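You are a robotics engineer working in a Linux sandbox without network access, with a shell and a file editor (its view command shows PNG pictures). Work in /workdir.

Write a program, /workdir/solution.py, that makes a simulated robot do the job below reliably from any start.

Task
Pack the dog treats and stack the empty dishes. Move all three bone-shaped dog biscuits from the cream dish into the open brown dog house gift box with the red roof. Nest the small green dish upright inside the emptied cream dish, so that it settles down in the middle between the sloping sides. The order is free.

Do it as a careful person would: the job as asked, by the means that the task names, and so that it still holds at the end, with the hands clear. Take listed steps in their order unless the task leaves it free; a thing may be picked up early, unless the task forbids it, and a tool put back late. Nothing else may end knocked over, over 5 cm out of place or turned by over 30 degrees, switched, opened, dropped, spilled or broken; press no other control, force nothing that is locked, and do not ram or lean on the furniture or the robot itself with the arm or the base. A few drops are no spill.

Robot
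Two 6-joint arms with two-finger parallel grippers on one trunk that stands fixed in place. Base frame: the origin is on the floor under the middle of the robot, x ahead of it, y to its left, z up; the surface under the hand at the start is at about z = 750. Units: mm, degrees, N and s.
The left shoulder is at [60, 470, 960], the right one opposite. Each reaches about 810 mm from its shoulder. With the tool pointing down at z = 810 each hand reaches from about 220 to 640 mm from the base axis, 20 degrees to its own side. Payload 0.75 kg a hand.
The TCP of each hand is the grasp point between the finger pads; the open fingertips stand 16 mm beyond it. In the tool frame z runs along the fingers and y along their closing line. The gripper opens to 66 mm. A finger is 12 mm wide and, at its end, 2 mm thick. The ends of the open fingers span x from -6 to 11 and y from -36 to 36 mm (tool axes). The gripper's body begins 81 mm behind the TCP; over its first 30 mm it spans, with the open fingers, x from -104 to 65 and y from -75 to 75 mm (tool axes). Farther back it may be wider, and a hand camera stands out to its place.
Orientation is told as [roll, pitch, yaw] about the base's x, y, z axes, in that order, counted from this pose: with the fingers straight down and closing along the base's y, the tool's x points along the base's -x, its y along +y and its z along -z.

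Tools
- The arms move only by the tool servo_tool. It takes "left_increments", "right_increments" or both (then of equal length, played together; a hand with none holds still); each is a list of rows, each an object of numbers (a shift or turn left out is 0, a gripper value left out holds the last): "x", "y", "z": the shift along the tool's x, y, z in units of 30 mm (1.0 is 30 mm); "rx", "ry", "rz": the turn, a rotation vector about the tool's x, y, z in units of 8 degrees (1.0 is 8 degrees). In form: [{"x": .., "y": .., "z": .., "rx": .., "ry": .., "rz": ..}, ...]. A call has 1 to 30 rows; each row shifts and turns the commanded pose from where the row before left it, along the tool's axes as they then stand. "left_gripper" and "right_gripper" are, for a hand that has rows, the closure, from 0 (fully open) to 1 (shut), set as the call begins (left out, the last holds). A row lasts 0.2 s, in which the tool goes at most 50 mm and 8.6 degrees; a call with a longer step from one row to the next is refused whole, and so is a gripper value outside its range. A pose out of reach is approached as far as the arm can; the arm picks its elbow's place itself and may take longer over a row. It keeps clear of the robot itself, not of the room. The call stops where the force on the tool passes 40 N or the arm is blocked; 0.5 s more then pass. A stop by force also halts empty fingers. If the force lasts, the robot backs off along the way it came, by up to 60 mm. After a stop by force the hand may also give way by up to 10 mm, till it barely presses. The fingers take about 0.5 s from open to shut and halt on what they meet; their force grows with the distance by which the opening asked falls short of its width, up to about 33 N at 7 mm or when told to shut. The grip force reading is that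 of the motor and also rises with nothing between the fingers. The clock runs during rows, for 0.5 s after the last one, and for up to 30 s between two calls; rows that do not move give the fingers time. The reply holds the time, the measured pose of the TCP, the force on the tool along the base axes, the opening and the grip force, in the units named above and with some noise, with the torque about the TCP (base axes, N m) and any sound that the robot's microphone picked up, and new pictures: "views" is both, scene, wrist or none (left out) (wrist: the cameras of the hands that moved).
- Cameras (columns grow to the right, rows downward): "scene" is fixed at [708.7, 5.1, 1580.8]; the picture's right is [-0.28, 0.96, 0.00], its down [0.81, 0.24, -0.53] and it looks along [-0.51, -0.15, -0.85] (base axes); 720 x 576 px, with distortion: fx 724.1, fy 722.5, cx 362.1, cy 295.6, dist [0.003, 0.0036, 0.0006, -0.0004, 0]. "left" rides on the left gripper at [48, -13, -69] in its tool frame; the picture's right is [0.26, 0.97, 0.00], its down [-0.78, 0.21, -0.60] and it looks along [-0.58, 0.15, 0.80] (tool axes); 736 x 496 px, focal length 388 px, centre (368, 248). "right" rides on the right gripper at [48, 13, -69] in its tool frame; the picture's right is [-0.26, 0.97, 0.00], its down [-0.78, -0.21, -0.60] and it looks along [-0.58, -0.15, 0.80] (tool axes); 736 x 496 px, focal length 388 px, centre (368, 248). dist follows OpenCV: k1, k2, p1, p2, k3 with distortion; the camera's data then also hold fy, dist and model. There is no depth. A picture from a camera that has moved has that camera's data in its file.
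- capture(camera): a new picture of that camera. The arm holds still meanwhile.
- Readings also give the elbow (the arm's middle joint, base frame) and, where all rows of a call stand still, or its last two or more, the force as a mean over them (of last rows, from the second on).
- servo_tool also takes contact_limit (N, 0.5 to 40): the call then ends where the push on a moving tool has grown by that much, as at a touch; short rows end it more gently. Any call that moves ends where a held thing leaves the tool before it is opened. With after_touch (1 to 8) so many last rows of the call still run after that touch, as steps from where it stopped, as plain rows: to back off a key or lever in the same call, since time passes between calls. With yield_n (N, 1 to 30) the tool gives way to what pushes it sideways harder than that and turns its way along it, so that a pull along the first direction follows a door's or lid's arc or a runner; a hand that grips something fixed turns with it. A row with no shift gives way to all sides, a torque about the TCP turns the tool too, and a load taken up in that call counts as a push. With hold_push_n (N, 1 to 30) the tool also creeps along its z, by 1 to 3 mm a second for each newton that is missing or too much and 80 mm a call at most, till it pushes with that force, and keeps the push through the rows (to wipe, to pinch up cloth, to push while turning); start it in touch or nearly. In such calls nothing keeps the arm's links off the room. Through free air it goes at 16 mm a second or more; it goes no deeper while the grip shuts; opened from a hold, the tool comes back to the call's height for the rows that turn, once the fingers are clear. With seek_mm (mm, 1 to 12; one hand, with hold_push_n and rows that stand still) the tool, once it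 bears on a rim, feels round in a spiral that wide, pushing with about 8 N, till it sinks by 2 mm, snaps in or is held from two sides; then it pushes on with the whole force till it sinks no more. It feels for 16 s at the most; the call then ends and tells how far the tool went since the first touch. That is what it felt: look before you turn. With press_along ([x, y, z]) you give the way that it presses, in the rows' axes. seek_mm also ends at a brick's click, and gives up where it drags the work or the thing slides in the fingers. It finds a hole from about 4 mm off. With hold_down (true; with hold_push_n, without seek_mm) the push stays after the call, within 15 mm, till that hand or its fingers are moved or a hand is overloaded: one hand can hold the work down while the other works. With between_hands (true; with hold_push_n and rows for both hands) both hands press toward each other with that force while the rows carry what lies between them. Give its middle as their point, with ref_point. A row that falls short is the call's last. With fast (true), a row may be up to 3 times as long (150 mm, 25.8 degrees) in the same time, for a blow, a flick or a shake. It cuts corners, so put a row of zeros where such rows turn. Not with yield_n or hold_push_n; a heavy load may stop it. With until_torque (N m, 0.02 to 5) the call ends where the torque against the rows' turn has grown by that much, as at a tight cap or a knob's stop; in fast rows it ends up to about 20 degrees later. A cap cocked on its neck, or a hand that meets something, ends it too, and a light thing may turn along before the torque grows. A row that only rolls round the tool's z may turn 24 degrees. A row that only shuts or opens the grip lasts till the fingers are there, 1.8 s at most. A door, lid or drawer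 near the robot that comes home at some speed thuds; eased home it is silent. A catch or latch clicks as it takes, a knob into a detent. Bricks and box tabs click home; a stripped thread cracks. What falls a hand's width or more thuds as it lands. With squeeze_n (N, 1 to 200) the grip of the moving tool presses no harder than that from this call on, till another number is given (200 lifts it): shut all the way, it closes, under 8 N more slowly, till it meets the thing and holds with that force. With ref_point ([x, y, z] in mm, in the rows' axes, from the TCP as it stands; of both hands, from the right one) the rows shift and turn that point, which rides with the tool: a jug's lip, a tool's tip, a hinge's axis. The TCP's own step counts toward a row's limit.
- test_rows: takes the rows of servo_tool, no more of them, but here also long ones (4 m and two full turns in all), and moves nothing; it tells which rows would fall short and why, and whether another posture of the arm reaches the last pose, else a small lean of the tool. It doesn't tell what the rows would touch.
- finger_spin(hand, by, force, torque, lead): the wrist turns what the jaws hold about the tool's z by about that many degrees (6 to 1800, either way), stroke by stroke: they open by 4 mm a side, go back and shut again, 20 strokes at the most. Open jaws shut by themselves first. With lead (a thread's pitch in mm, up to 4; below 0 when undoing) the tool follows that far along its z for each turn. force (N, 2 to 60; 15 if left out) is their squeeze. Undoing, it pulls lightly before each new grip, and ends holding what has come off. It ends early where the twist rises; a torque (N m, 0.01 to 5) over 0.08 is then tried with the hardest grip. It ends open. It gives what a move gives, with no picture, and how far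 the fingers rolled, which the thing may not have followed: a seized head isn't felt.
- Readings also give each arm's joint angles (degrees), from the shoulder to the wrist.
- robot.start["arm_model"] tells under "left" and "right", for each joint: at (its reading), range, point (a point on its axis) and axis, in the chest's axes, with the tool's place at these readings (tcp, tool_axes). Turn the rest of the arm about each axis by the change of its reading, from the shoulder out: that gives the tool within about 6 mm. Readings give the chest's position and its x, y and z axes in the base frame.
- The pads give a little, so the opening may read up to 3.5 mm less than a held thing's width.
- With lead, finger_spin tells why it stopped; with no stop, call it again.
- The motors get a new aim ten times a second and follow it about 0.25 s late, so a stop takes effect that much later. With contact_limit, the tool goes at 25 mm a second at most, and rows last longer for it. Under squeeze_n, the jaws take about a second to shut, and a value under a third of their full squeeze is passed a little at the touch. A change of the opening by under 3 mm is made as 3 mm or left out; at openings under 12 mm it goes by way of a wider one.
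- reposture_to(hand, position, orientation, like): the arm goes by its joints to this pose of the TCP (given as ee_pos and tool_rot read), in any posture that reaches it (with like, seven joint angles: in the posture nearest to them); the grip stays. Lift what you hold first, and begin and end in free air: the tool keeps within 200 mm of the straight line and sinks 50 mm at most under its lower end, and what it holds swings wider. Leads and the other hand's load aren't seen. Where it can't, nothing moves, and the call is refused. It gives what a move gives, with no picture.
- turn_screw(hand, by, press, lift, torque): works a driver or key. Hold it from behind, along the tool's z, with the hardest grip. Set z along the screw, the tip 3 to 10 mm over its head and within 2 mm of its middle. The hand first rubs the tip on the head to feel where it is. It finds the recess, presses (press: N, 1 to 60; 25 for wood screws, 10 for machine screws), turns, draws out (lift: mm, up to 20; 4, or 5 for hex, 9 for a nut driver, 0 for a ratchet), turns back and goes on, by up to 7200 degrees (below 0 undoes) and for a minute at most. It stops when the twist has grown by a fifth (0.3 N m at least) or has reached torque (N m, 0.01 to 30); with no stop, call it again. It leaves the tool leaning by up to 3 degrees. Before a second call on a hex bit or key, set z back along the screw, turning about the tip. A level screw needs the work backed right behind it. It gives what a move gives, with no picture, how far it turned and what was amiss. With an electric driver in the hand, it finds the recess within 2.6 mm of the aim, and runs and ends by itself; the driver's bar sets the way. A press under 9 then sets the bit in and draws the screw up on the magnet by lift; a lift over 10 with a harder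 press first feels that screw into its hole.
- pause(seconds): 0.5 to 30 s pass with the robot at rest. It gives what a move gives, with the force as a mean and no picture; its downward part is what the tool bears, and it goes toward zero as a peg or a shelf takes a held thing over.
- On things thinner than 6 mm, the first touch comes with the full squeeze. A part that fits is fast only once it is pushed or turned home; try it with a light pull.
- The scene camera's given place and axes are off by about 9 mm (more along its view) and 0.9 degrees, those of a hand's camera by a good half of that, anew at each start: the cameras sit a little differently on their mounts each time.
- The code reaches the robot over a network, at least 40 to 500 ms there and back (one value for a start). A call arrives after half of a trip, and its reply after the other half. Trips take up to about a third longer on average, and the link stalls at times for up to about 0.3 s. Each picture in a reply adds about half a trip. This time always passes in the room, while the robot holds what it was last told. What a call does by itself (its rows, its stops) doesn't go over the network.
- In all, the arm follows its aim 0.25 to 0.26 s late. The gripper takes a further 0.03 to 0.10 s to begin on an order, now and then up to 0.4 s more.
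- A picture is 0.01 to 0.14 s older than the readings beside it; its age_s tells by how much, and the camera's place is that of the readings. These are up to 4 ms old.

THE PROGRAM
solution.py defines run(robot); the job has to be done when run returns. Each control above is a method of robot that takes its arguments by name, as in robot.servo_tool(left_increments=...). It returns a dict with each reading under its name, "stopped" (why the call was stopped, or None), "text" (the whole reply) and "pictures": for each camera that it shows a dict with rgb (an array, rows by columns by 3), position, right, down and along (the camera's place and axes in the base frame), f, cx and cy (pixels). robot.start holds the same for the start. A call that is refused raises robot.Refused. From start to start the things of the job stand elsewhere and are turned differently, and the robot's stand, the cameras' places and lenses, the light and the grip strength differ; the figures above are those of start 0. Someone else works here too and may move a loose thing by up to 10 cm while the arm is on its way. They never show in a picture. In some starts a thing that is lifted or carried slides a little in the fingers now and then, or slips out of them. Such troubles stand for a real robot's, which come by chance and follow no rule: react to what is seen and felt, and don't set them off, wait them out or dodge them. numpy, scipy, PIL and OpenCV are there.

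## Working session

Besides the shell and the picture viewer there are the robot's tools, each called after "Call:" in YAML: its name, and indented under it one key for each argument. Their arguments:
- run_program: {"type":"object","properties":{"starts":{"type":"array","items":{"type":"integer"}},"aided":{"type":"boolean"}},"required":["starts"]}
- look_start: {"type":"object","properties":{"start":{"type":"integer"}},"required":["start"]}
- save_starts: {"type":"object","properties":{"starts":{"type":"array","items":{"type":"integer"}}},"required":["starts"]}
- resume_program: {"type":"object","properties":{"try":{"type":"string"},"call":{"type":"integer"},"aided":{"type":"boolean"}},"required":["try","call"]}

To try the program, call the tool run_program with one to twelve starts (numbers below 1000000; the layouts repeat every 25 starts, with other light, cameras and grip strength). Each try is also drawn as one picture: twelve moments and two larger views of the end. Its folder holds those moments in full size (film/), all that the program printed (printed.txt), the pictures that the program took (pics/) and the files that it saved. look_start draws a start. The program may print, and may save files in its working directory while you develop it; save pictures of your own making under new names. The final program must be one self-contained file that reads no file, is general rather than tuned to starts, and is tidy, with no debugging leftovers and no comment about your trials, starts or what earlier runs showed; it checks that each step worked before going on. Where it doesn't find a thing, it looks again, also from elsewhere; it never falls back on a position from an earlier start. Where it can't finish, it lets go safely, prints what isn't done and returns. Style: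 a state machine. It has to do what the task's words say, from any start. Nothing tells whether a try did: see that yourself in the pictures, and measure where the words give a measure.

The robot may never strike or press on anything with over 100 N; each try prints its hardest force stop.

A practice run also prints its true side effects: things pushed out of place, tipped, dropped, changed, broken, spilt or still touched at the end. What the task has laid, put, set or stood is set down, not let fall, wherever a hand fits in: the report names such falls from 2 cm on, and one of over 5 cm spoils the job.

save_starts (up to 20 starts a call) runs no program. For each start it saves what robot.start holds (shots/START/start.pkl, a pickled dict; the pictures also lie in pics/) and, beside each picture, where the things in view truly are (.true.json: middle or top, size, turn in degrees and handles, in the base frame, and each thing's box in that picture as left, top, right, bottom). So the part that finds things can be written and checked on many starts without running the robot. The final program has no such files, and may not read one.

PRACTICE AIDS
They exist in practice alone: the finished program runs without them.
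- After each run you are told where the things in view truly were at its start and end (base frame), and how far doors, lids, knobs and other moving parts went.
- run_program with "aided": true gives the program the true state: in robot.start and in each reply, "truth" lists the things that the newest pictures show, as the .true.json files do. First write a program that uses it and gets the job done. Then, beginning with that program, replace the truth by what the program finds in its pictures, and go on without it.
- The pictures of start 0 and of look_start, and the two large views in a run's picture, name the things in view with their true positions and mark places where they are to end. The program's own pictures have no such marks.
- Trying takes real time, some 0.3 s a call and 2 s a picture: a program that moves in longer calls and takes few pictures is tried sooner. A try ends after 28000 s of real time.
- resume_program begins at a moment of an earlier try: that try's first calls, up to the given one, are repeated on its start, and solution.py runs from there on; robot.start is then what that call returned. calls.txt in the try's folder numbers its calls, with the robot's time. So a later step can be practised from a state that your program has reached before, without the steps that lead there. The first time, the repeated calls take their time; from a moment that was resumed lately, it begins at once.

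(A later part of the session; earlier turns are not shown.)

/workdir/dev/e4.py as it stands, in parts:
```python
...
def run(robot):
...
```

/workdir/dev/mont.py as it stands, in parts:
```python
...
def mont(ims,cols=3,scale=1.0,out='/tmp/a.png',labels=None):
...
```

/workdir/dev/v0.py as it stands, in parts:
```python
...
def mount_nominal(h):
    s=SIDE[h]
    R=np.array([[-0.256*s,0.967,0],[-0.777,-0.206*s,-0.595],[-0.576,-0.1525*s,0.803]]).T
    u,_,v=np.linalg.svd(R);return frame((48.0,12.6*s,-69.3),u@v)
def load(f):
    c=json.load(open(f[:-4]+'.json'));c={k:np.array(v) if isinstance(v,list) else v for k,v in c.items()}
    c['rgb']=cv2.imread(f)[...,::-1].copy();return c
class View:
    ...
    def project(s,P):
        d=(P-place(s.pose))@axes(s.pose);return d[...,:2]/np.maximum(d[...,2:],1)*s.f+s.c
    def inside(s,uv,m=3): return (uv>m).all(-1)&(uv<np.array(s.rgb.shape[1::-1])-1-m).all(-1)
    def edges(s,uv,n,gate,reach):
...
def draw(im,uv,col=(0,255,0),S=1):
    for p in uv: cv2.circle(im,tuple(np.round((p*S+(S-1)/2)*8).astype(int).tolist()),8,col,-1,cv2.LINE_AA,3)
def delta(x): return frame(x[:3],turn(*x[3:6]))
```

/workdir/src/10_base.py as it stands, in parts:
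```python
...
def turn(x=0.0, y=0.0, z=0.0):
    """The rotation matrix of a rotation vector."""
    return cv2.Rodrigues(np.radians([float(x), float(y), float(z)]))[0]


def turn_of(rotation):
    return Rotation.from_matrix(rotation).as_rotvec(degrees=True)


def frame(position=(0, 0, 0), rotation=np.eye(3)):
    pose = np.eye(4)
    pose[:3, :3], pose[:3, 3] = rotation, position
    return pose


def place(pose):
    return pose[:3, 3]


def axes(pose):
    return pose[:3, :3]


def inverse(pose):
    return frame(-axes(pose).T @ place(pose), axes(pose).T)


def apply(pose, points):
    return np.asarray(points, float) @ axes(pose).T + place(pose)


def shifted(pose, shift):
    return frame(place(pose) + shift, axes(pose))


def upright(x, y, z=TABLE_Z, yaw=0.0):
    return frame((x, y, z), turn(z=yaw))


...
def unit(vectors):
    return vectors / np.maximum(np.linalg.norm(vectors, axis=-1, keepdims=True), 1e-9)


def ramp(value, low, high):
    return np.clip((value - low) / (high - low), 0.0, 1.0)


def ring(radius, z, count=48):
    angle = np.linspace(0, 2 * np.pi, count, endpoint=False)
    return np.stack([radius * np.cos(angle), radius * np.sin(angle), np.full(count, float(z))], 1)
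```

View /tmp/a.png

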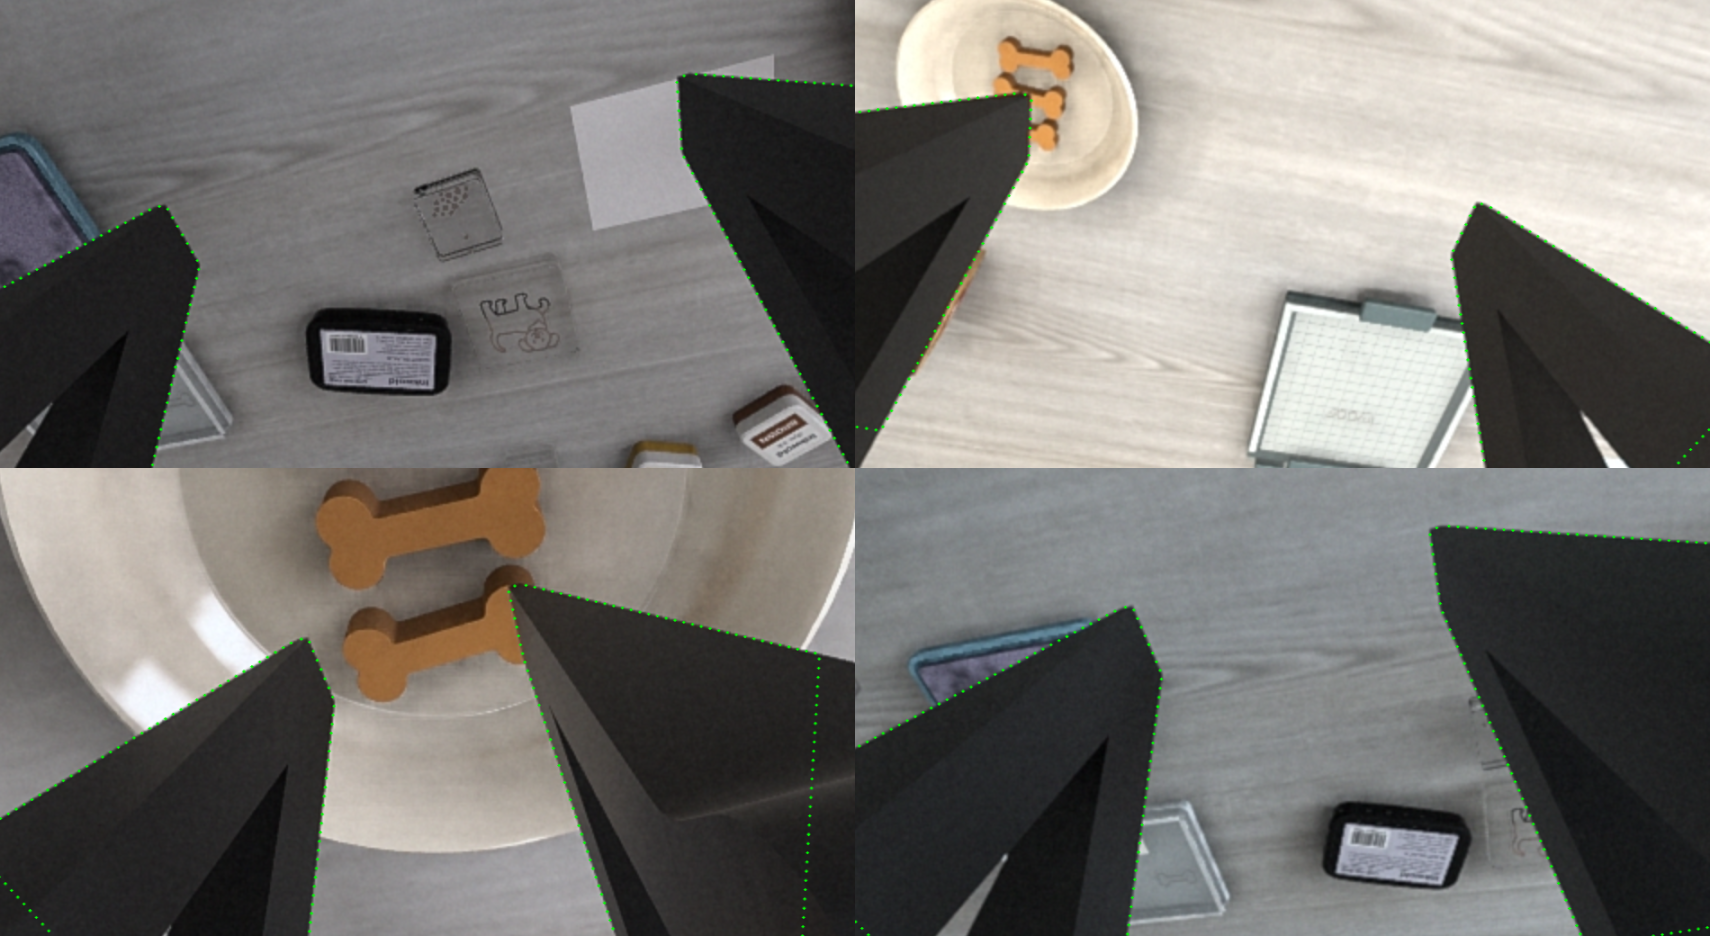

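```bash
cd /workdir; cat > dev/data.py <<'E'
from dev.v0 import *
X=pickle.load(open('/workdir/dev/mounts.pkl','rb'))
def truth(s):
    T=json.load(open(f'/workdir/shots/{s%25}/pics/000_scene.true.json'))['things'];o={}
    for t in T: o.setdefault(t['name'],[]).append(t)
    r=o['gift box roof'][0];b=o['dog house gift box'][0];c=o['treat dish'][0];g=o['bead dish'][0]
    return dict(box=upright(*r['pivot'][:2],750,b['yaw']),cream=upright(*c['centre'][:2],750,c['yaw']),green=upright(*g['centre'][:2],750,g['yaw']),bis=[upright(*t['centre'][:2],756.5,t['yaw']) for t in o['dog biscuit']])
FV=lambda g,s:np.array([[x,s*(g/2+y),z] for xs,ys,z in(((-.86,9.09),(-.05,1.64),16),((-15,17.1),(3.7,18.9),-24),((-26,29),(6,27),-50)) for x in xs for y in ys])
def wrist_views():
    out=[]
    for run,s in(('003_start0',0),('004_start0',0),('006_start7',7),('006_start8',8),('006_start11',11)):
        for f in sorted(glob.glob(f'/workdir/runs/{run}/pics/*_right.png')):
            if run.startswith('003') and f[-13:-10] in('048','049','050','051'): continue
            if run.startswith('006') and f[-13:-10]=='004': continue
            v=View(load(f));v.tool=v.pose@inverse(mount_nominal('right'));v.pose=v.pose@delta(X[(s,'right')]);v.name=run+f[-14:-10];v.s=s
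            m=np.ones(v.y.shape,np.uint8)
            for sd in(1,-1): cv2.fillConvexPoly(m,cv2.convexHull(v.project(apply(v.tool,FV(66,sd))).astype(np.int32)),0)
            v.free=cv2.erode(m,np.ones((11,11)));v.bgr=load(f)['rgb'][...,::-1];out.append(v)
    return out
def isfree(v,uv):
    ok=v.inside(uv,4);i=np.clip(uv,0,[735,495]).astype(int);return ok&(v.free[i[:,1],i[:,0]]>0)
E
cat > dev/cal_b.py <<'E'
from dev.data import *
import scipy.sparse as sp
np.set_printoptions(precision=2,suppress=True,linewidth=200)
names='hw hd eave ridge  rl ry rz rtop  fl fy0 fz0 fy1 fz1'.split()
sh=np.array([40,32,55,87, 43.5,38.5,50,88, 43.5,0,88,50,112.])
def verts(p):
    hw,hd,ev,rg,rl,ry,rz,rt,fl,fy0,fz0,fy1,fz1=p
    g=[(-hd,0),(hd,0),(hd,ev),(0,rg),(-hd,ev)]
    return np.array([[x,y,z] for x in(-hw,hw) for y,z in g]+[[-rl,0,rt],[rl,0,rt],[rl,ry,rz],[-rl,ry,rz]]+[[-fl,fy0,fz0],[fl,fy0,fz0],[fl,fy1,fz1],[-fl,fy1,fz1]],float)
FACES=[([0,1,2,3,4],1),([5,6,7,8,9],1),([0,5,9,4],1),([1,6,7,2],1),([0,1,6,5],1),([10,11,12,13],2),([14,15,16,17],2)]
EDGES=sorted({tuple(sorted((f[i],f[i-1]))) for f,_ in FACES for i in range(len(f))})
def cast(V,o,d):
    best=np.full(len(d),1e9);cl=np.zeros(len(d),int)
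    for f,c in FACES:
        P=V[f];n=np.cross(P[1]-P[0],P[2]-P[0]);t=((P[0]-o)@n)/(d@n+1e-12);Q=o+d*t[:,None]
        e=np.cross(n,np.roll(P,-1,0)-P);ok=(Q@e.T-(P*e).sum(1)>=0).all(1)&(t>0)&(t<best);best[ok]=t[ok];cl[ok]=c
    return cl,best
def samples(v,pose,V):
    I=np.repeat([e[0] for e in EDGES],14);J=np.repeat([e[1] for e in EDGES],14);F=np.tile((np.arange(14)+.5)/14,len(EDGES))[:,None]
    P=V[I]*(1-F)+V[J]*F;uv=v.project(apply(pose,P));t=unit(v.project(apply(pose,P+0.01*(V[J]-V[I])))-uv);N=t[:,::-1]*[1,-1]
    cam=inverse(pose)@v.pose;o=place(cam);ray=lambda u:unit(np.c_[(u-v.c)/v.f,np.ones(len(u))]@axes(cam).T)
    (c1,d1),(c2,d2)=cast(V,o,ray(uv+N*.3)),cast(V,o,ray(uv-N*.3));(e1,_),(e2,_)=cast(V,o,ray(uv+N*4)),cast(V,o,ray(uv-N*4))
    D=np.linalg.norm(P-o,axis=1);own=np.where(I<10,1,2)
    ok=(c1!=c2)&(np.minimum(d1,d2)>D-2.5)&(e1==c1)&(e2==c2)&isfree(v,uv)&(np.maximum(c1,c2)==own)
    N=N*np.where(c1>c2,-1,1)[:,None]
    return I[ok],J[ok],F[ok],N[ok],own[ok],uv[ok]
views=[]
for v in wrist_views():
    v.O=truth(v.s)['box'];v.x=np.zeros(6)
    if len(samples(v,v.O,verts(sh))[0])>90 and np.linalg.norm(place(v.O)-place(v.pose))<380:
        v.red=(ramp(v.a,0.45,0.75)*(1-ramp(v.b,.2,.4))).astype(np.float32);v.warm=ramp(v.a+v.b,0.2,0.45).astype(np.float32);views.append(v)
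print(len(views))
for reach in(30,20,12,6,4,3,2,2):
    obs=[]
    for v in views:
        I,J,F,N,own,uv=samples(v,v.O@delta(v.x),verts(sh));t=np.zeros(len(I));sc=t.copy()
        for k,g in((1,v.warm),(2,v.red)):
            m=own==k
            if m.any(): t[m],sc[m]=v.edges(uv[m],N[m],g,reach)
        ok=sc>6;obs.append((v,I[ok],J[ok],F[ok],N[ok],(uv+N*t[:,None])[ok]))
    def res(o,sh,x):
        v,I,J,F,N,T=o;V=verts(sh);return ((v.project(apply(v.O@delta(x),V[I]*(1-F)+V[J]*F))-T)*N).sum(1)
    for o in obs: o[0].x=least_squares(lambda x:np.r_[res(o,sh,x),x/[10,10,10,3,3,3]],o[0].x,loss='cauchy',f_scale=max(.5,reach/4)).x
    if reach<=6:
        idx=[0,1,2,3,5,6,7,8,9,10,11,12];n0=len(idx)
        def f(z):
            s2=sh.copy();s2[idx]=z[:n0];return np.concatenate([res(o,s2,z[n0+6*i:][:6]) for i,o in enumerate(obs)])
        z=np.concatenate([sh[idx]]+[v.x for v in views]);S=sp.lil_matrix((len(f(z)),len(z)));r=0
        for i,o in enumerate(obs): m=len(o[1]);S[r:r+m,:n0]=1;S[r:r+m,n0+6*i:n0+6*i+6]=1;r+=m
        z=least_squares(f,z,jac_sparsity=S,loss='cauchy',f_scale=0.5,max_nfev=30,x_scale='jac').x;sh[idx]=z[:n0]
        for i,v in enumerate(views): v.x=z[n0+6*i:][:6]
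        print(reach,dict(zip(names,sh.round(2).tolist())),np.median(np.abs(f(z))).round(2))
for v in views:
    Tt=v.O@inverse(v.O@delta(v.x))@v.tool
    print(v.name,place(v.tool),'dp',place(Tt)-place(v.tool),'rot world',turn_of(axes(Tt)@axes(v.tool).T),'tool',turn_of(axes(v.tool).T@axes(Tt)))
ims=[]
for v in views[2::3][:8]:
    uv=samples(v,v.O@delta(v.x),verts(sh))[-1];im=cv2.resize(v.bgr,None,fx=2,fy=2);draw(im,uv,S=2);c=np.clip(uv.mean(0)*2-230,0,[1012,532]).astype(int);ims.append(im[c[1]:c[1]+460,c[0]:c[0]+460])
mont(ims,4,1)
E
time python3 -m dev.cal_b
```

```text
25
6 {'hw': 39.05, 'hd': 32.17, 'eave': 54.01, 'ridge': 85.06, 'rl': 43.5, 'ry': 38.93, 'rz': 49.17, 'rtop': 88.41, 'fl': 43.73, 'fy0': 0.01, 'fz0': 88.53, 'fy1': 50.19, 'fz1': 112.25} 0.26
4 {'hw': 38.46, 'hd': 32.25, 'eave': 53.93, 'ridge': 86.24, 'rl': 43.5, 'ry': 39.1, 'rz': 49.52, 'rtop': 88.75, 'fl': 43.82, 'fy0': 0.0, 'fz0': 88.88, 'fy1': 50.12, 'fz1': 112.52} 0.2
3 {'hw': 38.14, 'hd': 32.25, 'eave': 54.22, 'ridge': 86.9, 'rl': 43.5, 'ry': 39.09, 'rz': 49.75, 'rtop': 89.0, 'fl': 43.87, 'fy0': -0.01, 'fz0': 89.13, 'fy1': 50.02, 'fz1': 112.68} 0.17
2 {'hw': 38.01, 'hd': 32.24, 'eave': 54.42, 'ridge': 87.18, 'rl': 43.5, 'ry': 39.07, 'rz': 49.92, 'rtop': 89.13, 'fl': 43.84, 'fy0': -0.01, 'fz0': 89.23, 'fy1': 49.96, 'fz1': 112.75} 0.17
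2 {'hw': 37.92, 'hd': 32.22, 'eave': 54.57, 'ridge': 87.34, 'rl': 43.5, 'ry': 39.04, 'rz': 50.02, 'rtop': 89.22, 'fl': 43.81, 'fy0': -0.01, 'fz0': 89.32, 'fy1': 49.91, 'fz1': 112.77} 0.16
003_start0/047 [300.73  -2.94 901.71] dp [ 1.13 -1.81  3.43] rot world [-1.08 -0.1  -1.59] tool [ 1.08 -0.09  1.58]
003_start0/052 [301.17  -3.18 927.45] dp [ 1.53 -1.56  3.25] rot world [-1.01 -0.16 -1.65] tool [ 0.99 -0.09  1.67]
003_start0/053 [439.37 -69.72 933.91] dp [ 1.4  -1.37  2.68] rot world [-1.16  0.8  -1.23] tool [0.63 1.4  1.08]
003_start0/055 [ 378.1  -107.8   911.68] dp [ 1.33 -3.3   2.83] rot world [-0.85  0.41 -0.91] tool [0.45 0.89 0.84]
004_start0/013 [ 440.04 -101.74  961.81] dp [ 2.2  -2.29  2.99] rot world [-1.16  0.3  -1.42] tool [0.62 1.03 1.41]
004_start0/014 [ 470.5  -118.59  927.25] dp [ 1.11 -1.98  3.04] rot world [-1.14  0.19 -1.48] tool [-0.17  1.16  1.47]
004_start0/017 [478.92 -91.52 902.19] dp [ 1.81 -2.26  2.58] rot world [-1.18  0.27 -1.26] tool [-0.51  1.11  1.25]
004_start0/018 [440.18 -72.25 881.  ] dp [ 2.28 -1.79  2.33] rot world [-1.25  0.53 -1.39] tool [1.07 0.81 1.4 ]
004_start0/023 [471.32 -57.38 943.41] dp [ 1.49 -1.84  3.24] rot world [-1.26  0.57 -2.07] tool [ 1.59 -0.5   1.85]
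004_start0/025 [ 444.93 -241.16  942.98] dp [ 0.94 -3.37  2.58] rot world [-1.04  0.36 -1.23] tool [0.19 1.04 1.27]
004_start0/031 [252.25 -93.55 911.64] dp [ 0.33 -3.71  4.14] rot world [-1.09  0.17 -1.24] tool [1.01 0.43 1.24]
006_start7/006 [ 414.53 -129.02  998.66] dp [-1.39 -2.56  7.03] rot world [ 0.58  2.07 -0.5 ] tool [-1.65  1.1   0.97]
006_start7/008 [469.04 -77.55 948.03] dp [ 0.11 -2.66  5.22] rot world [ 0.66  1.99 -0.43] tool [-1.69  0.97  0.88]
006_start7/009 [474.44 -33.7  936.05] dp [ 0.85 -3.12  4.85] rot world [ 0.88  1.96 -0.21] tool [0.12 2.04 0.71]
006_start7/010 [512.3  -73.7  935.11] dp [ 0.54 -3.1   4.37] rot world [ 0.73  1.88 -0.02] tool [-1.4  -1.36  0.49]
006_start7/012 [ 445.33 -114.59  949.64] dp [ 0.15 -4.16  3.64] rot world [ 0.51  1.56 -1.02] tool [-0.83  0.52  1.66]
006_start8/006 [ 441.21 -131.99 1001.43] dp [2.23 3.82 2.08] rot world [-2.87 -2.38 -0.45] tool [ 3.71  0.13 -0.53]
006_start8/008 [502.41 -84.41 948.82] dp [1.3  4.17 0.66] rot world [-2.83 -2.39 -0.67] tool [ 3.75  0.06 -0.28]
006_start8/009 [508.36 -39.76 936.02] dp [ 0.64  3.82 -0.46] rot world [-2.19 -2.95 -1.37] tool [ 0.59 -3.86  0.41]
006_start8/010 [529.3  -65.3  925.51] dp [1.18 4.04 0.21] rot world [-2.91 -2.14 -1.16] tool [3.61 1.15 0.26]
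006_start11/006 [ 337.98 -136.71 1003.35] dp [ 3.5  -1.37  0.99] rot world [-3.78 -1.63  1.98] tool [ 3.03  1.85 -2.87]
006_start11/008 [387.64 -78.41 947.68] dp [ 2.62 -0.43 -1.03] rot world [-3.64 -1.62  2.15] tool [ 2.89  1.76 -3.01]
006_start11/009 [387.97 -37.09 935.97] dp [ 2.92 -0.23 -1.02] rot world [-3.39 -1.97  1.83] tool [ 2.3  -2.48 -2.7 ]
006_start11/010 [430.45 -71.02 938.2 ] dp [ 1.89 -0.24 -2.13] rot world [-3.83 -1.89  1.94] tool [-0.49  3.67 -2.88]
006_start11/012 [ 368.64 -119.31  952.15] dp [-0.86  2.71 -2.3 ] rot world [-3.9 -1.6  2.9] tool [ 0.6   2.32 -4.52]
real	0m10.415s
user	0m9.412s
sys	0m0.715s
```

View /tmp/a.png

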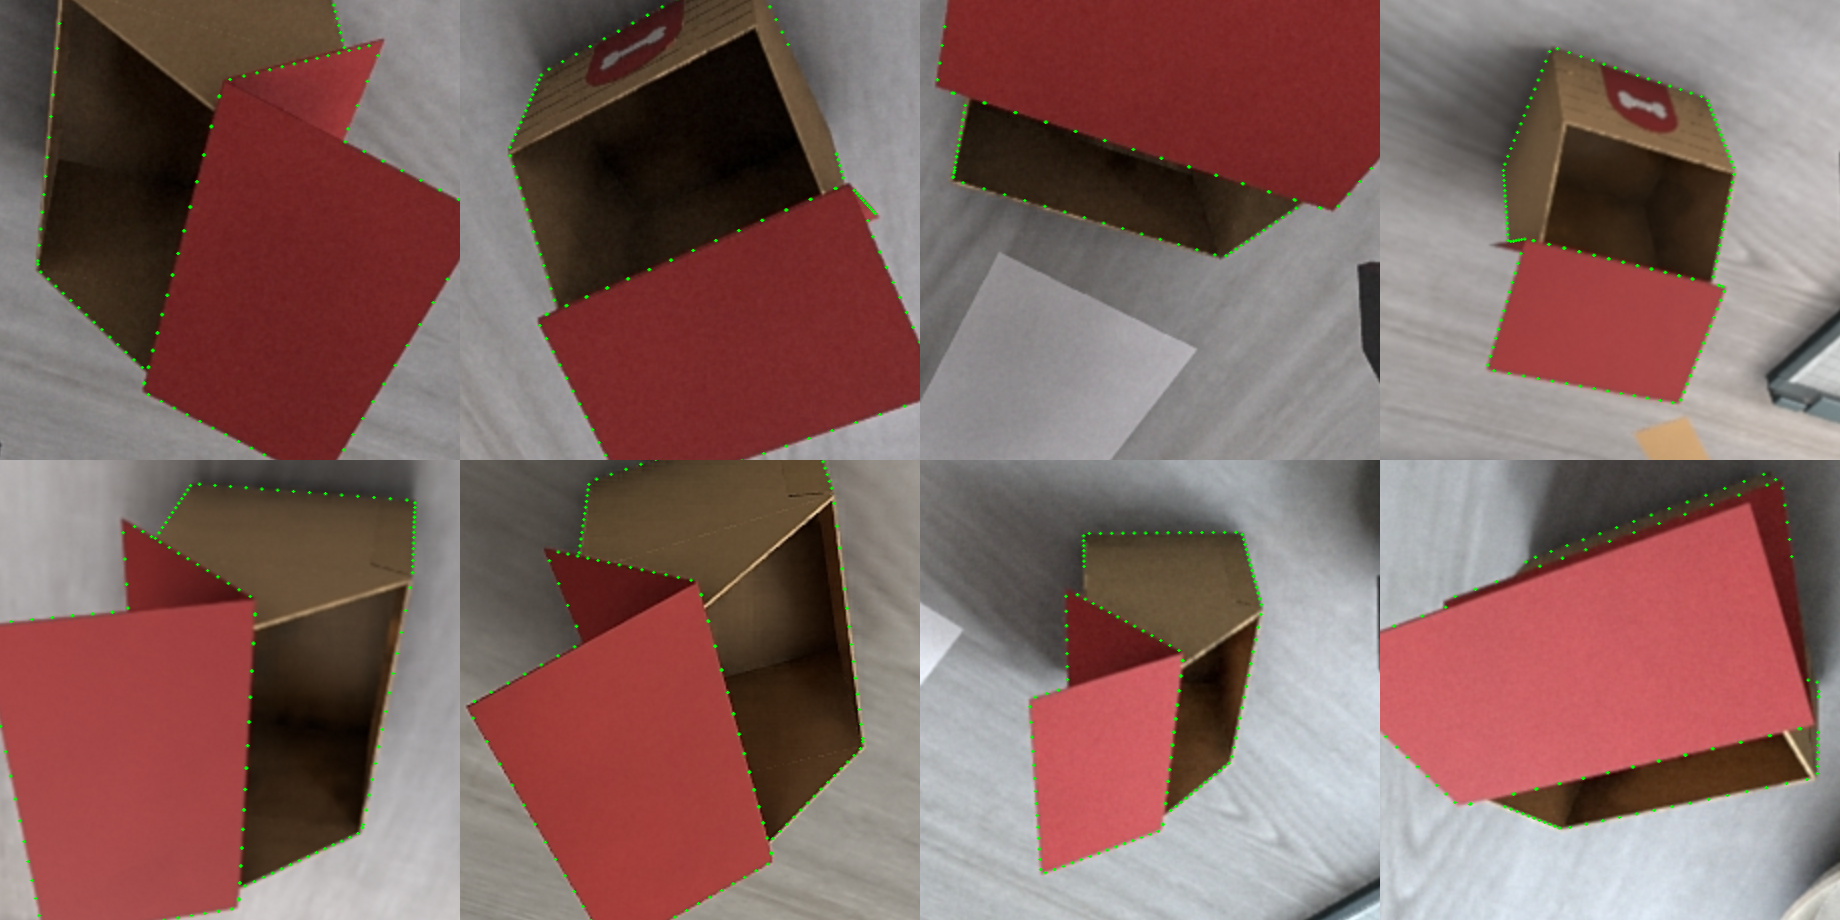

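```bash
cd /workdir; cat > dev/cal_d.py <<'E'
from dev.data import *
np.set_printoptions(precision=1,suppress=True,linewidth=200)
ERR={0:([1.3,-2,3.2],[-1.1,0,-1.5]),7:([0,-3,4.5],[.3,2,-.5]),8:([1.3,4,.5],[-2.5,-2.6,-.8]),11:([2.7,-.5,-1],[-3.3,-2.5,2])}
V=wrist_views();ims=[]
for v in V:
    dp,dr=ERR[v.s];T=frame(place(v.tool)+dp,turn(*dr)@axes(v.tool));v.pose=T@inverse(v.tool)@v.pose;v.tool=T
    for name,r,z in(('cream',61,32),('green',44.5,29)):
        O=truth(v.s)[name];P=ring(r,z,72);uv=v.project(apply(O,P))
        d=place(v.pose)-place(O)
        if isfree(v,uv).mean()<0.75 or d[2]<1.5*np.hypot(*d[:2]): continue
        x=np.zeros(3)
        for reach in(20,10,5,4):
            uv=v.project(apply(shifted(O,x),P));N=unit(v.project(apply(shifted(O,x),ring(r+.1,z,72)))-uv);ok=isfree(v,uv)
            t,sc=v.edges(uv,N,ramp(-v.a,.08,.18).astype(np.float32) if name=='green' else None,reach);ok&=sc>5;Tg=uv+N*t[:,None]
            x=least_squares(lambda x:((v.project(apply(shifted(O,x),P))-Tg)*N).sum(1)[ok],x,loss='cauchy',f_scale=2).x
        ray=np.c_[(Tg-v.c)/v.f,np.ones(72)]@axes(v.pose).T;Q=place(v.pose)+ray*((750+z+x[2]-v.pose[2,3])/ray[:,2])[:,None];Q=apply(inverse(shifted(O,x)),Q);rr=np.hypot(Q[:,0],Q[:,1])-r
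        print(name,v.name,x,np.where(ok,rr,np.nan)[::4])
        if v.name in('006_start7/017','006_start11/017','006_start7/020','006_start11/020'):
            S=4 if name=='green' else 7;zz=z if name=='green' else 15.5;g=np.arange(-50,50,1/S) if name=='green' else np.arange(-35,35,1/S);u,w=np.meshgrid(g,g)
            if name=='green':S=5;g=np.arange(-49,49,1/S);u,w=np.meshgrid(g,g)
            m=v.project(apply(shifted(O,x),np.stack([u,-w,0*u+zz],-1))).astype(np.float32);im=cv2.remap(np.ascontiguousarray(v.bgr),m[...,0],m[...,1],cv2.INTER_CUBIC)
            for k in range(-40,41,10):
                p=int((k-g[0])*S);cv2.line(im,(p,0),(p,999),(255,0,0),1);cv2.line(im,(0,p),(999,p),(255,0,0),1)
            ims.append(im)
mont(ims,4,1)
E
time python3 -m dev.cal_d
```

```text
green 003_start0/003 [-2.5  3.3  3.9] [ 0.  -0.3  0.2  0.1  0.1 -0.2 -0.  -0.3  0.2 -0.2 -0.3  0.2  0.6  0.3 -0.3 -0.2  0.1  0.1]
cream 006_start7/013 [-0.3 -2.5 -0.7] [-0.   0.2 -0.6 -0.3  0.8  1.6 -0.4 -0.1 -0.   0.2 -0.2 -0.4 -0.8  0.5  0.3  0.  -0.1 -0.1]
cream 006_start7/014 [-2.3 -0.1  1.2] [-0.2  0.3  0.1  0.1 -0.1 -0.   0.3  0.2  nan  nan -0.2 -0.  -0.1  0.1  0.2  0.4  0.7 -0.8]
cream 006_start7/016 [-0.1 -0.8 -1.5] [ nan  0.1  0.1 -0.1 -0.2  0.5  0.8 -0.4  nan  nan -0.   0.1  0.1  nan  0.  -0.  -0.  -0. ]
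cream 006_start7/017 [-0.3 -0.4 -1.8] [-0.1 -0.1  0.1  0.2  nan  nan -0.2 -0.2 -0.2  0.3  0.  -0.1 -0.   nan  nan  0.1  0.1 -0.1]
green 006_start7/020 [ 0.5 -2.2 -0.5] [ 0.1 -0.  -0.1 -0.7  0.7 -0.1 -0.4 -0.1 -0.4 -0.1  0.2  0.3  0.4 -0.1  0.  -0.2 -0.4  0.1]
green 006_start7/021 [-0.8 -1.9  1.3] [-0.1 -0.1  nan -0.6  0.3  0.1  0.   0.  -0.  -0.5 -0.2 -0.1  0.1  0.7  0.  -0.  -0.1  0. ]
green 006_start8/000 [-6.8 -0.7 -5.7] [ 0.3  0.2 -0.  -0.2 -0.4 -0.8  0.5  0.1  0.  -0.1 -0.2 -0.  -0.1 -0.3 -1.  -0.1  0.1  0.3]
cream 006_start11/013 [-1.8  1.  -2.6] [-0.2 -0.1 -0.   0.3  0.6  1.2 -0.7 -0.6 -0.5 -0.1 -0.   0.1  0.3  nan  0.3  0.  -0.1 -0.2]
cream 006_start11/014 [-1.6  0.1  0.2] [ 0.2  0.3  0.1 -0.  -0.1  0.1  0.9 -0.6 -0.3  nan  nan  0.2  0.2  nan  nan -0.1 -0.1 -0.1]
green 006_start11/020 [-1.2  1.7 -1.1] [-0.2 -0.4  0.1  0.   0.1  0.8  nan -0.2 -0.1 -0.2 -0.1  0.9  0.2  0.4 -0.3  0.  -0.1 -0.2]
green 006_start11/021 [-0.8  0.4  0.5] [-0.6  nan -0.6 -0.7  0.2  0.1  0.   0.  -0.7 -0.3  0.   0.7  0.7  0.6  0.3  0.1 -0.2 -0.5]
real	0m2.819s
user	0m2.603s
sys	0m0.420s
```

View /tmp/a.png

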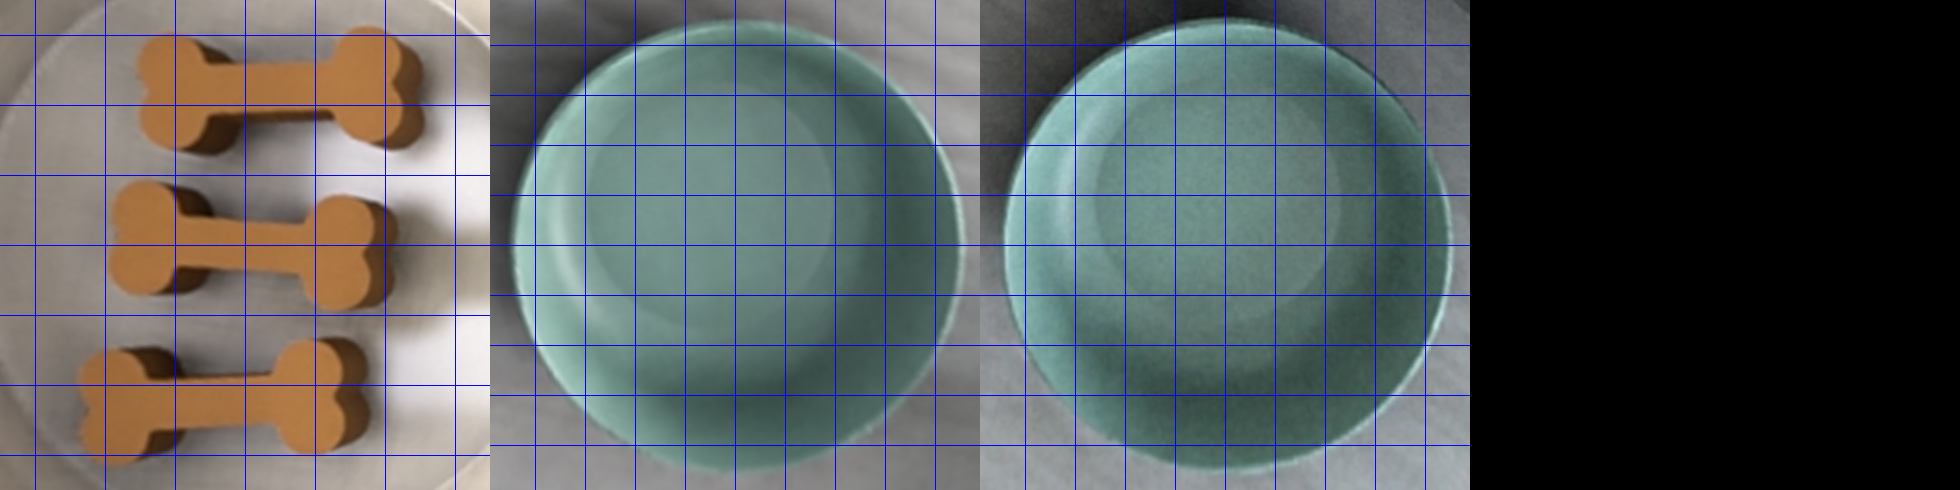

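```bash
cd /workdir && ls -la . src dev runs && cat src/10_base.py && cat dev/kin.py dev/arm0.py
```

```text
.:
total 44
drwxr-xr-x  8 agent agent 4096 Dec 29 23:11 .
drwxr-xr-x 22 root  root  4096 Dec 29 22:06 ..
drwxr-xr-x  2 agent agent 4096 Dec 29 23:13 dev
drwxr-xr-x  2 agent agent 4096 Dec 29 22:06 pics
drwxr-xr-x  8 agent agent 4096 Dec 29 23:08 runs
drwxr-xr-x 42 agent agent 4096 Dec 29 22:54 shots
-rw-r--r--  1 agent agent 5500 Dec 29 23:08 solution.py
drwxr-xr-x  2 agent agent 4096 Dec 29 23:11 src
drwxr-xr-x  3 agent agent 4096 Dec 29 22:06 start0
-rw-r--r--  1 agent agent  634 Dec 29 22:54 tab.py

dev:
total 72
drwxr-xr-x 2 agent agent 4096 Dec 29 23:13 .
drwxr-xr-x 8 agent agent 4096 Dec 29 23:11 ..
-rw-r--r-- 1 agent agent 3708 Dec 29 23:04 arm0.py
-rw-r--r-- 1 agent agent 3836 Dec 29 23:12 cal_b.py
-rw-r--r-- 1 agent agent 1943 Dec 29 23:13 cal_d.py
-rw-r--r-- 1 agent agent 3000 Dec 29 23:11 cal_f.py
-rw-r--r-- 1 agent agent 1605 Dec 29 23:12 data.py
-rw-r--r-- 1 agent agent 1173 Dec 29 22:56 e1.py
-rw-r--r-- 1 agent agent 1294 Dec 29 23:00 e2.py
-rw-r--r-- 1 agent agent  700 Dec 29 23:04 e3.py
-rw-r--r-- 1 agent agent 1792 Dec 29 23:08 e4.py
-rw-r--r-- 1 agent agent 1925 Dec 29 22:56 exp_base.py
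-rw-r--r-- 1 agent agent 1007 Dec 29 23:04 kin.py
-rw-r--r-- 1 agent agent  793 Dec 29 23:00 mont.py
-rw-r--r-- 1 agent agent 4165 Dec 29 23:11 mounts.pkl
-rw-r--r-- 1 agent agent  588 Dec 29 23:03 util.py
-rw-r--r-- 1 agent agent 2824 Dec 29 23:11 v0.py

runs:
total 32
drwxr-xr-x 8 agent agent 4096 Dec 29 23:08 .
drwxr-xr-x 8 agent agent 4096 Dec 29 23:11 ..
drwxr-xr-x 4 agent agent 4096 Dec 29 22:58 003_start0
drwxr-xr-x 4 agent agent 4096 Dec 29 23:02 004_start0
drwxr-xr-x 4 agent agent 4096 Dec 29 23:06 005_start0
drwxr-xr-x 4 agent agent 4096 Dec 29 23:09 006_start11
drwxr-xr-x 4 agent agent 4096 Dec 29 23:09 006_start7
drwxr-xr-x 4 agent agent 4096 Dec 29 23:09 006_start8

src:
total 12
drwxr-xr-x 2 agent agent 4096 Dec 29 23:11 .
drwxr-xr-x 8 agent agent 4096 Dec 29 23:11 ..
-rw-r--r-- 1 agent agent 2152 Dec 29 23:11 10_base.py
"""Pack three dog biscuits into the dog house box and nest the green dish in the cream dish.

Things are found by fitting their outlines to the pictures. The hands close in on them under
their own cameras, and a state machine checks each step before it goes on.
Units: mm, degrees, N. A pose is a 4 x 4 matrix.
"""
import cv2
import numpy as np
from scipy.spatial.transform import Rotation

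TABLE_Z = 750.0
HANDS = ("right", "left")
SIDE = {"right": 1.0, "left": -1.0}
UP = np.array([0.0, 0.0, 1.0])


# ---------------------------------------------------------------------------- geometry

def turn(x=0.0, y=0.0, z=0.0):
    """The rotation matrix of a rotation vector."""
    return cv2.Rodrigues(np.radians([float(x), float(y), float(z)]))[0]


def turn_of(rotation):
    return Rotation.from_matrix(rotation).as_rotvec(degrees=True)


def frame(position=(0, 0, 0), rotation=np.eye(3)):
    pose = np.eye(4)
    pose[:3, :3], pose[:3, 3] = rotation, position
    return pose


def place(pose):
    return pose[:3, 3]


def axes(pose):
    return pose[:3, :3]


def inverse(pose):
    return frame(-axes(pose).T @ place(pose), axes(pose).T)


def apply(pose, points):
    return np.asarray(points, float) @ axes(pose).T + place(pose)


def shifted(pose, shift):
    return frame(place(pose) + shift, axes(pose))


def upright(x, y, z=TABLE_Z, yaw=0.0):
    return frame((x, y, z), turn(z=yaw))


def bearing(vector):
    return float(np.degrees(np.arctan2(vector[1], vector[0])))


def yaw_of(pose):
    return bearing(pose[:3, 0])


def tilt_of(pose):
    return float(np.degrees(np.arccos(np.clip(pose[2, 2], -1, 1))))


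def apart(first, second):
    """The level distance between two poses."""
    return float(np.linalg.norm(first[:2, 3] - second[:2, 3]))


def unit(vectors):
    return vectors / np.maximum(np.linalg.norm(vectors, axis=-1, keepdims=True), 1e-9)


def ramp(value, low, high):
    return np.clip((value - low) / (high - low), 0.0, 1.0)


def ring(radius, z, count=48):
    angle = np.linspace(0, 2 * np.pi, count, endpoint=False)
    return np.stack([radius * np.cos(angle), radius * np.sin(angle), np.full(count, float(z))], 1)
import numpy as np
from exp_base import rv,vec,rpy2R,R0
UP=np.hypot(300,60);UA=np.degrees(np.arctan2(60,300));FA=300.;TL=199.7
RT=np.array([[0,0,1],[0,1,0],[-1,0,0.]])
def sg(h): return 1 if h=='right' else -1
def fk(h,q):
    s=sg(h);S=np.array([60,-470*s,960.])
    A=rv([0,0,s*q[0]]);B=A@rv([0,q[1],0]);E=S+B@[60,0,300]
    C=B@rv([0,q[2]-90,0]);W=E+C@[FA,0,0]
    R=C@rv([s*q[3],0,0])@rv([0,q[4],0])@rv([s*q[5],0,0])@RT
    return W+R[:,2]*TL,R
def ik(h,p,R):
    s=sg(h);W=p-R[:,2]*TL-np.array([60,-470*s,960.])
    az=np.degrees(np.arctan2(W[1],W[0]));r=np.hypot(W[0],W[1]);d=np.hypot(r,W[2])
    if d>UP+FA: return None
    a=np.degrees(np.arccos((UP**2+d*d-FA**2)/(2*UP*d)));b=np.degrees(np.arccos((UP**2+FA**2-d*d)/(2*UP*FA)))
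    q1=np.degrees(np.arctan2(r,W[2]))-a-UA;q2=180-b+UA
    M=(rv([0,0,az])@rv([0,q1+q2-90,0])).T@R@RT.T
    q4=np.degrees(np.arccos(M[0,0]));q3=np.degrees(np.arctan2(M[1,0],-M[2,0]));q5=np.degrees(np.arctan2(M[0,1],M[0,2]))
    return np.array([s*az,q1,q2,s*q3,q4,s*q5])
import numpy as np, pickle
from scipy.spatial.transform import Rotation as Rot
np.set_printoptions(precision=1,suppress=True,linewidth=200)
R0=np.diag([-1.,1,-1])
def rpy2R(r): return Rot.from_euler('xyz',r,degrees=True).as_matrix()@R0
def R2rpy(R): return Rot.from_matrix(R@R0).as_euler('xyz',degrees=True)
def rv(v): return Rot.from_rotvec(v,degrees=True).as_matrix()
def vec(R): return Rot.from_matrix(R).as_rotvec(degrees=True)
LOG=[]
def save(): pickle.dump(LOG,open('log.pkl','wb'))
UP=np.hypot(300,60);UA=np.degrees(np.arctan2(60,300));FA=300.;TL=199.7
RT=np.array([[0,0,1],[0,1,0],[-1,0,0.]])
def sg(h): return 1 if h=='right' else -1
def fk(h,q):
    s=sg(h);S=np.array([60,-470*s,960.])
    A=rv([0,0,s*q[0]]);B=A@rv([0,q[1],0]);E=S+B@[60,0,300]
    C=B@rv([0,q[2]-90,0]);W=E+C@[FA,0,0]
    R=C@rv([s*q[3],0,0])@rv([0,q[4],0])@rv([s*q[5],0,0])@RT
    return W+R[:,2]*TL,R
def ik(h,p,R):
    s=sg(h);W=p-R[:,2]*TL-np.array([60,-470*s,960.])
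    az=np.degrees(np.arctan2(W[1],W[0]));r=np.hypot(W[0],W[1]);d=np.hypot(r,W[2])
    if d>UP+FA: return None
    a=np.degrees(np.arccos((UP**2+d*d-FA**2)/(2*UP*d)));b=np.degrees(np.arccos((UP**2+FA**2-d*d)/(2*UP*FA)))
    q1=np.degrees(np.arctan2(r,W[2]))-a-UA;q2=180-b+UA
    M=(rv([0,0,az])@rv([0,q1+q2-90,0])).T@R@RT.T
    q4=np.degrees(np.arccos(M[0,0]));q3=np.degrees(np.arctan2(M[1,0],-M[2,0]));q5=np.degrees(np.arctan2(M[0,1],M[0,2]))
    return np.array([s*az,q1,q2,s*q3,q4,s*q5])
class Arm:
    def __init__(s,robot,h):
        s.r=robot;s.h=h;s.read(robot.start);s.cp=s.p.copy();s.cR=s.R.copy()
        s.off=np.array([[-.17,-2.0,-.4,-.3,-.35,-.3],[.17,.45,.55,.3,.2,.3]])
    def read(s,o):
        s.o=o;s.p=np.array(o[s.h+'_ee_pos']);s.R=rpy2R(o[s.h+'_tool_rot']);s.f=np.array(o[s.h+'_wrist_force']);s.q=ik(s.h,s.p,s.R)
    def send(s,poses,grip=None,still=0,views=None,**kw):
        rows=[];p,R=s.cp,s.cR
        for pk,Rk in poses:
            t=R.T@(pk-p)/30;w=vec(R.T@Rk)/8
            rows.append({k:float(v) for k,v in zip(('x','y','z','rx','ry','rz'),(*t,*w))});p,R=pk,Rk
        rows+=[{}]*still
        if grip is not None: kw[s.h+'_gripper']=grip
        for i in range(0,len(rows),30):
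            k=dict(kw)
            if views and i+30>=len(rows): k['views']=views
            o=s.r.servo_tool(**{s.h+'_increments':rows[i:i+30]},**k)
            if o['stopped']: break
        s.read(o);s.cp=p;s.cR=R
        return o
    def go(s,p,R,step=20,turn=5,tag='',**kw):
        p=np.array(p,float);w=vec(s.R.T@R)
        n=int(max(1,np.ceil(np.linalg.norm(p-s.p)/step),np.ceil(np.linalg.norm(w)/turn)))
        qs=[ik(s.h,s.p+(p-s.p)*k/n,s.R@rv(w*k/n)) for k in range(1,n+1)]
        o=ik(s.h,s.cp,s.cR)-s.q;anchor=s.q.copy();poses=[];d=np.zeros(6);q0=s.q.copy()
        for q in qs:
            mv=np.abs(q-anchor)>0.08
            for j in np.flatnonzero(mv):
                d[j]=np.sign(q[j]-anchor[j]);o[j]=s.off[int(d[j]>0),j];anchor[j]=q[j]
            poses.append(fk(s.h,anchor+o))
        r=s.send(poses,**kw)
        oo=ik(s.h,s.cp,s.cR)-s.q
        for j in range(6):
            if d[j]: s.off[int(d[j]>0),j]+=0.5*(oo[j]-s.off[int(d[j]>0),j])
        with np.printoptions(precision=2): dq=str(qs[-1]-q0)+' eq '+str(s.q-qs[-1])
        print(f"{tag} t={r['time_s']}",p,'err',s.p-p,'rot',vec(s.R@R.T),'F',s.f,'op',r[s.h+'_opening'],r[s.h+'_grasp_force'],'dq',dq,r['stopped'] or '')
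        LOG.append(dict(tag=tag,h=s.h,cp=s.cp,cR=s.cR,o=r,p=p,R=R))
        return r
    def to(s,p,R,n=3,tol=0.8,views=None,**kw):
        for i in range(n):
            r=s.go(p,R,**kw)
            if np.linalg.norm(s.p-p)<tol: break
        if views: r=s.send([],still=1,views=views);LOG.append(dict(tag='pic',h=s.h,o=r))
        return r
```

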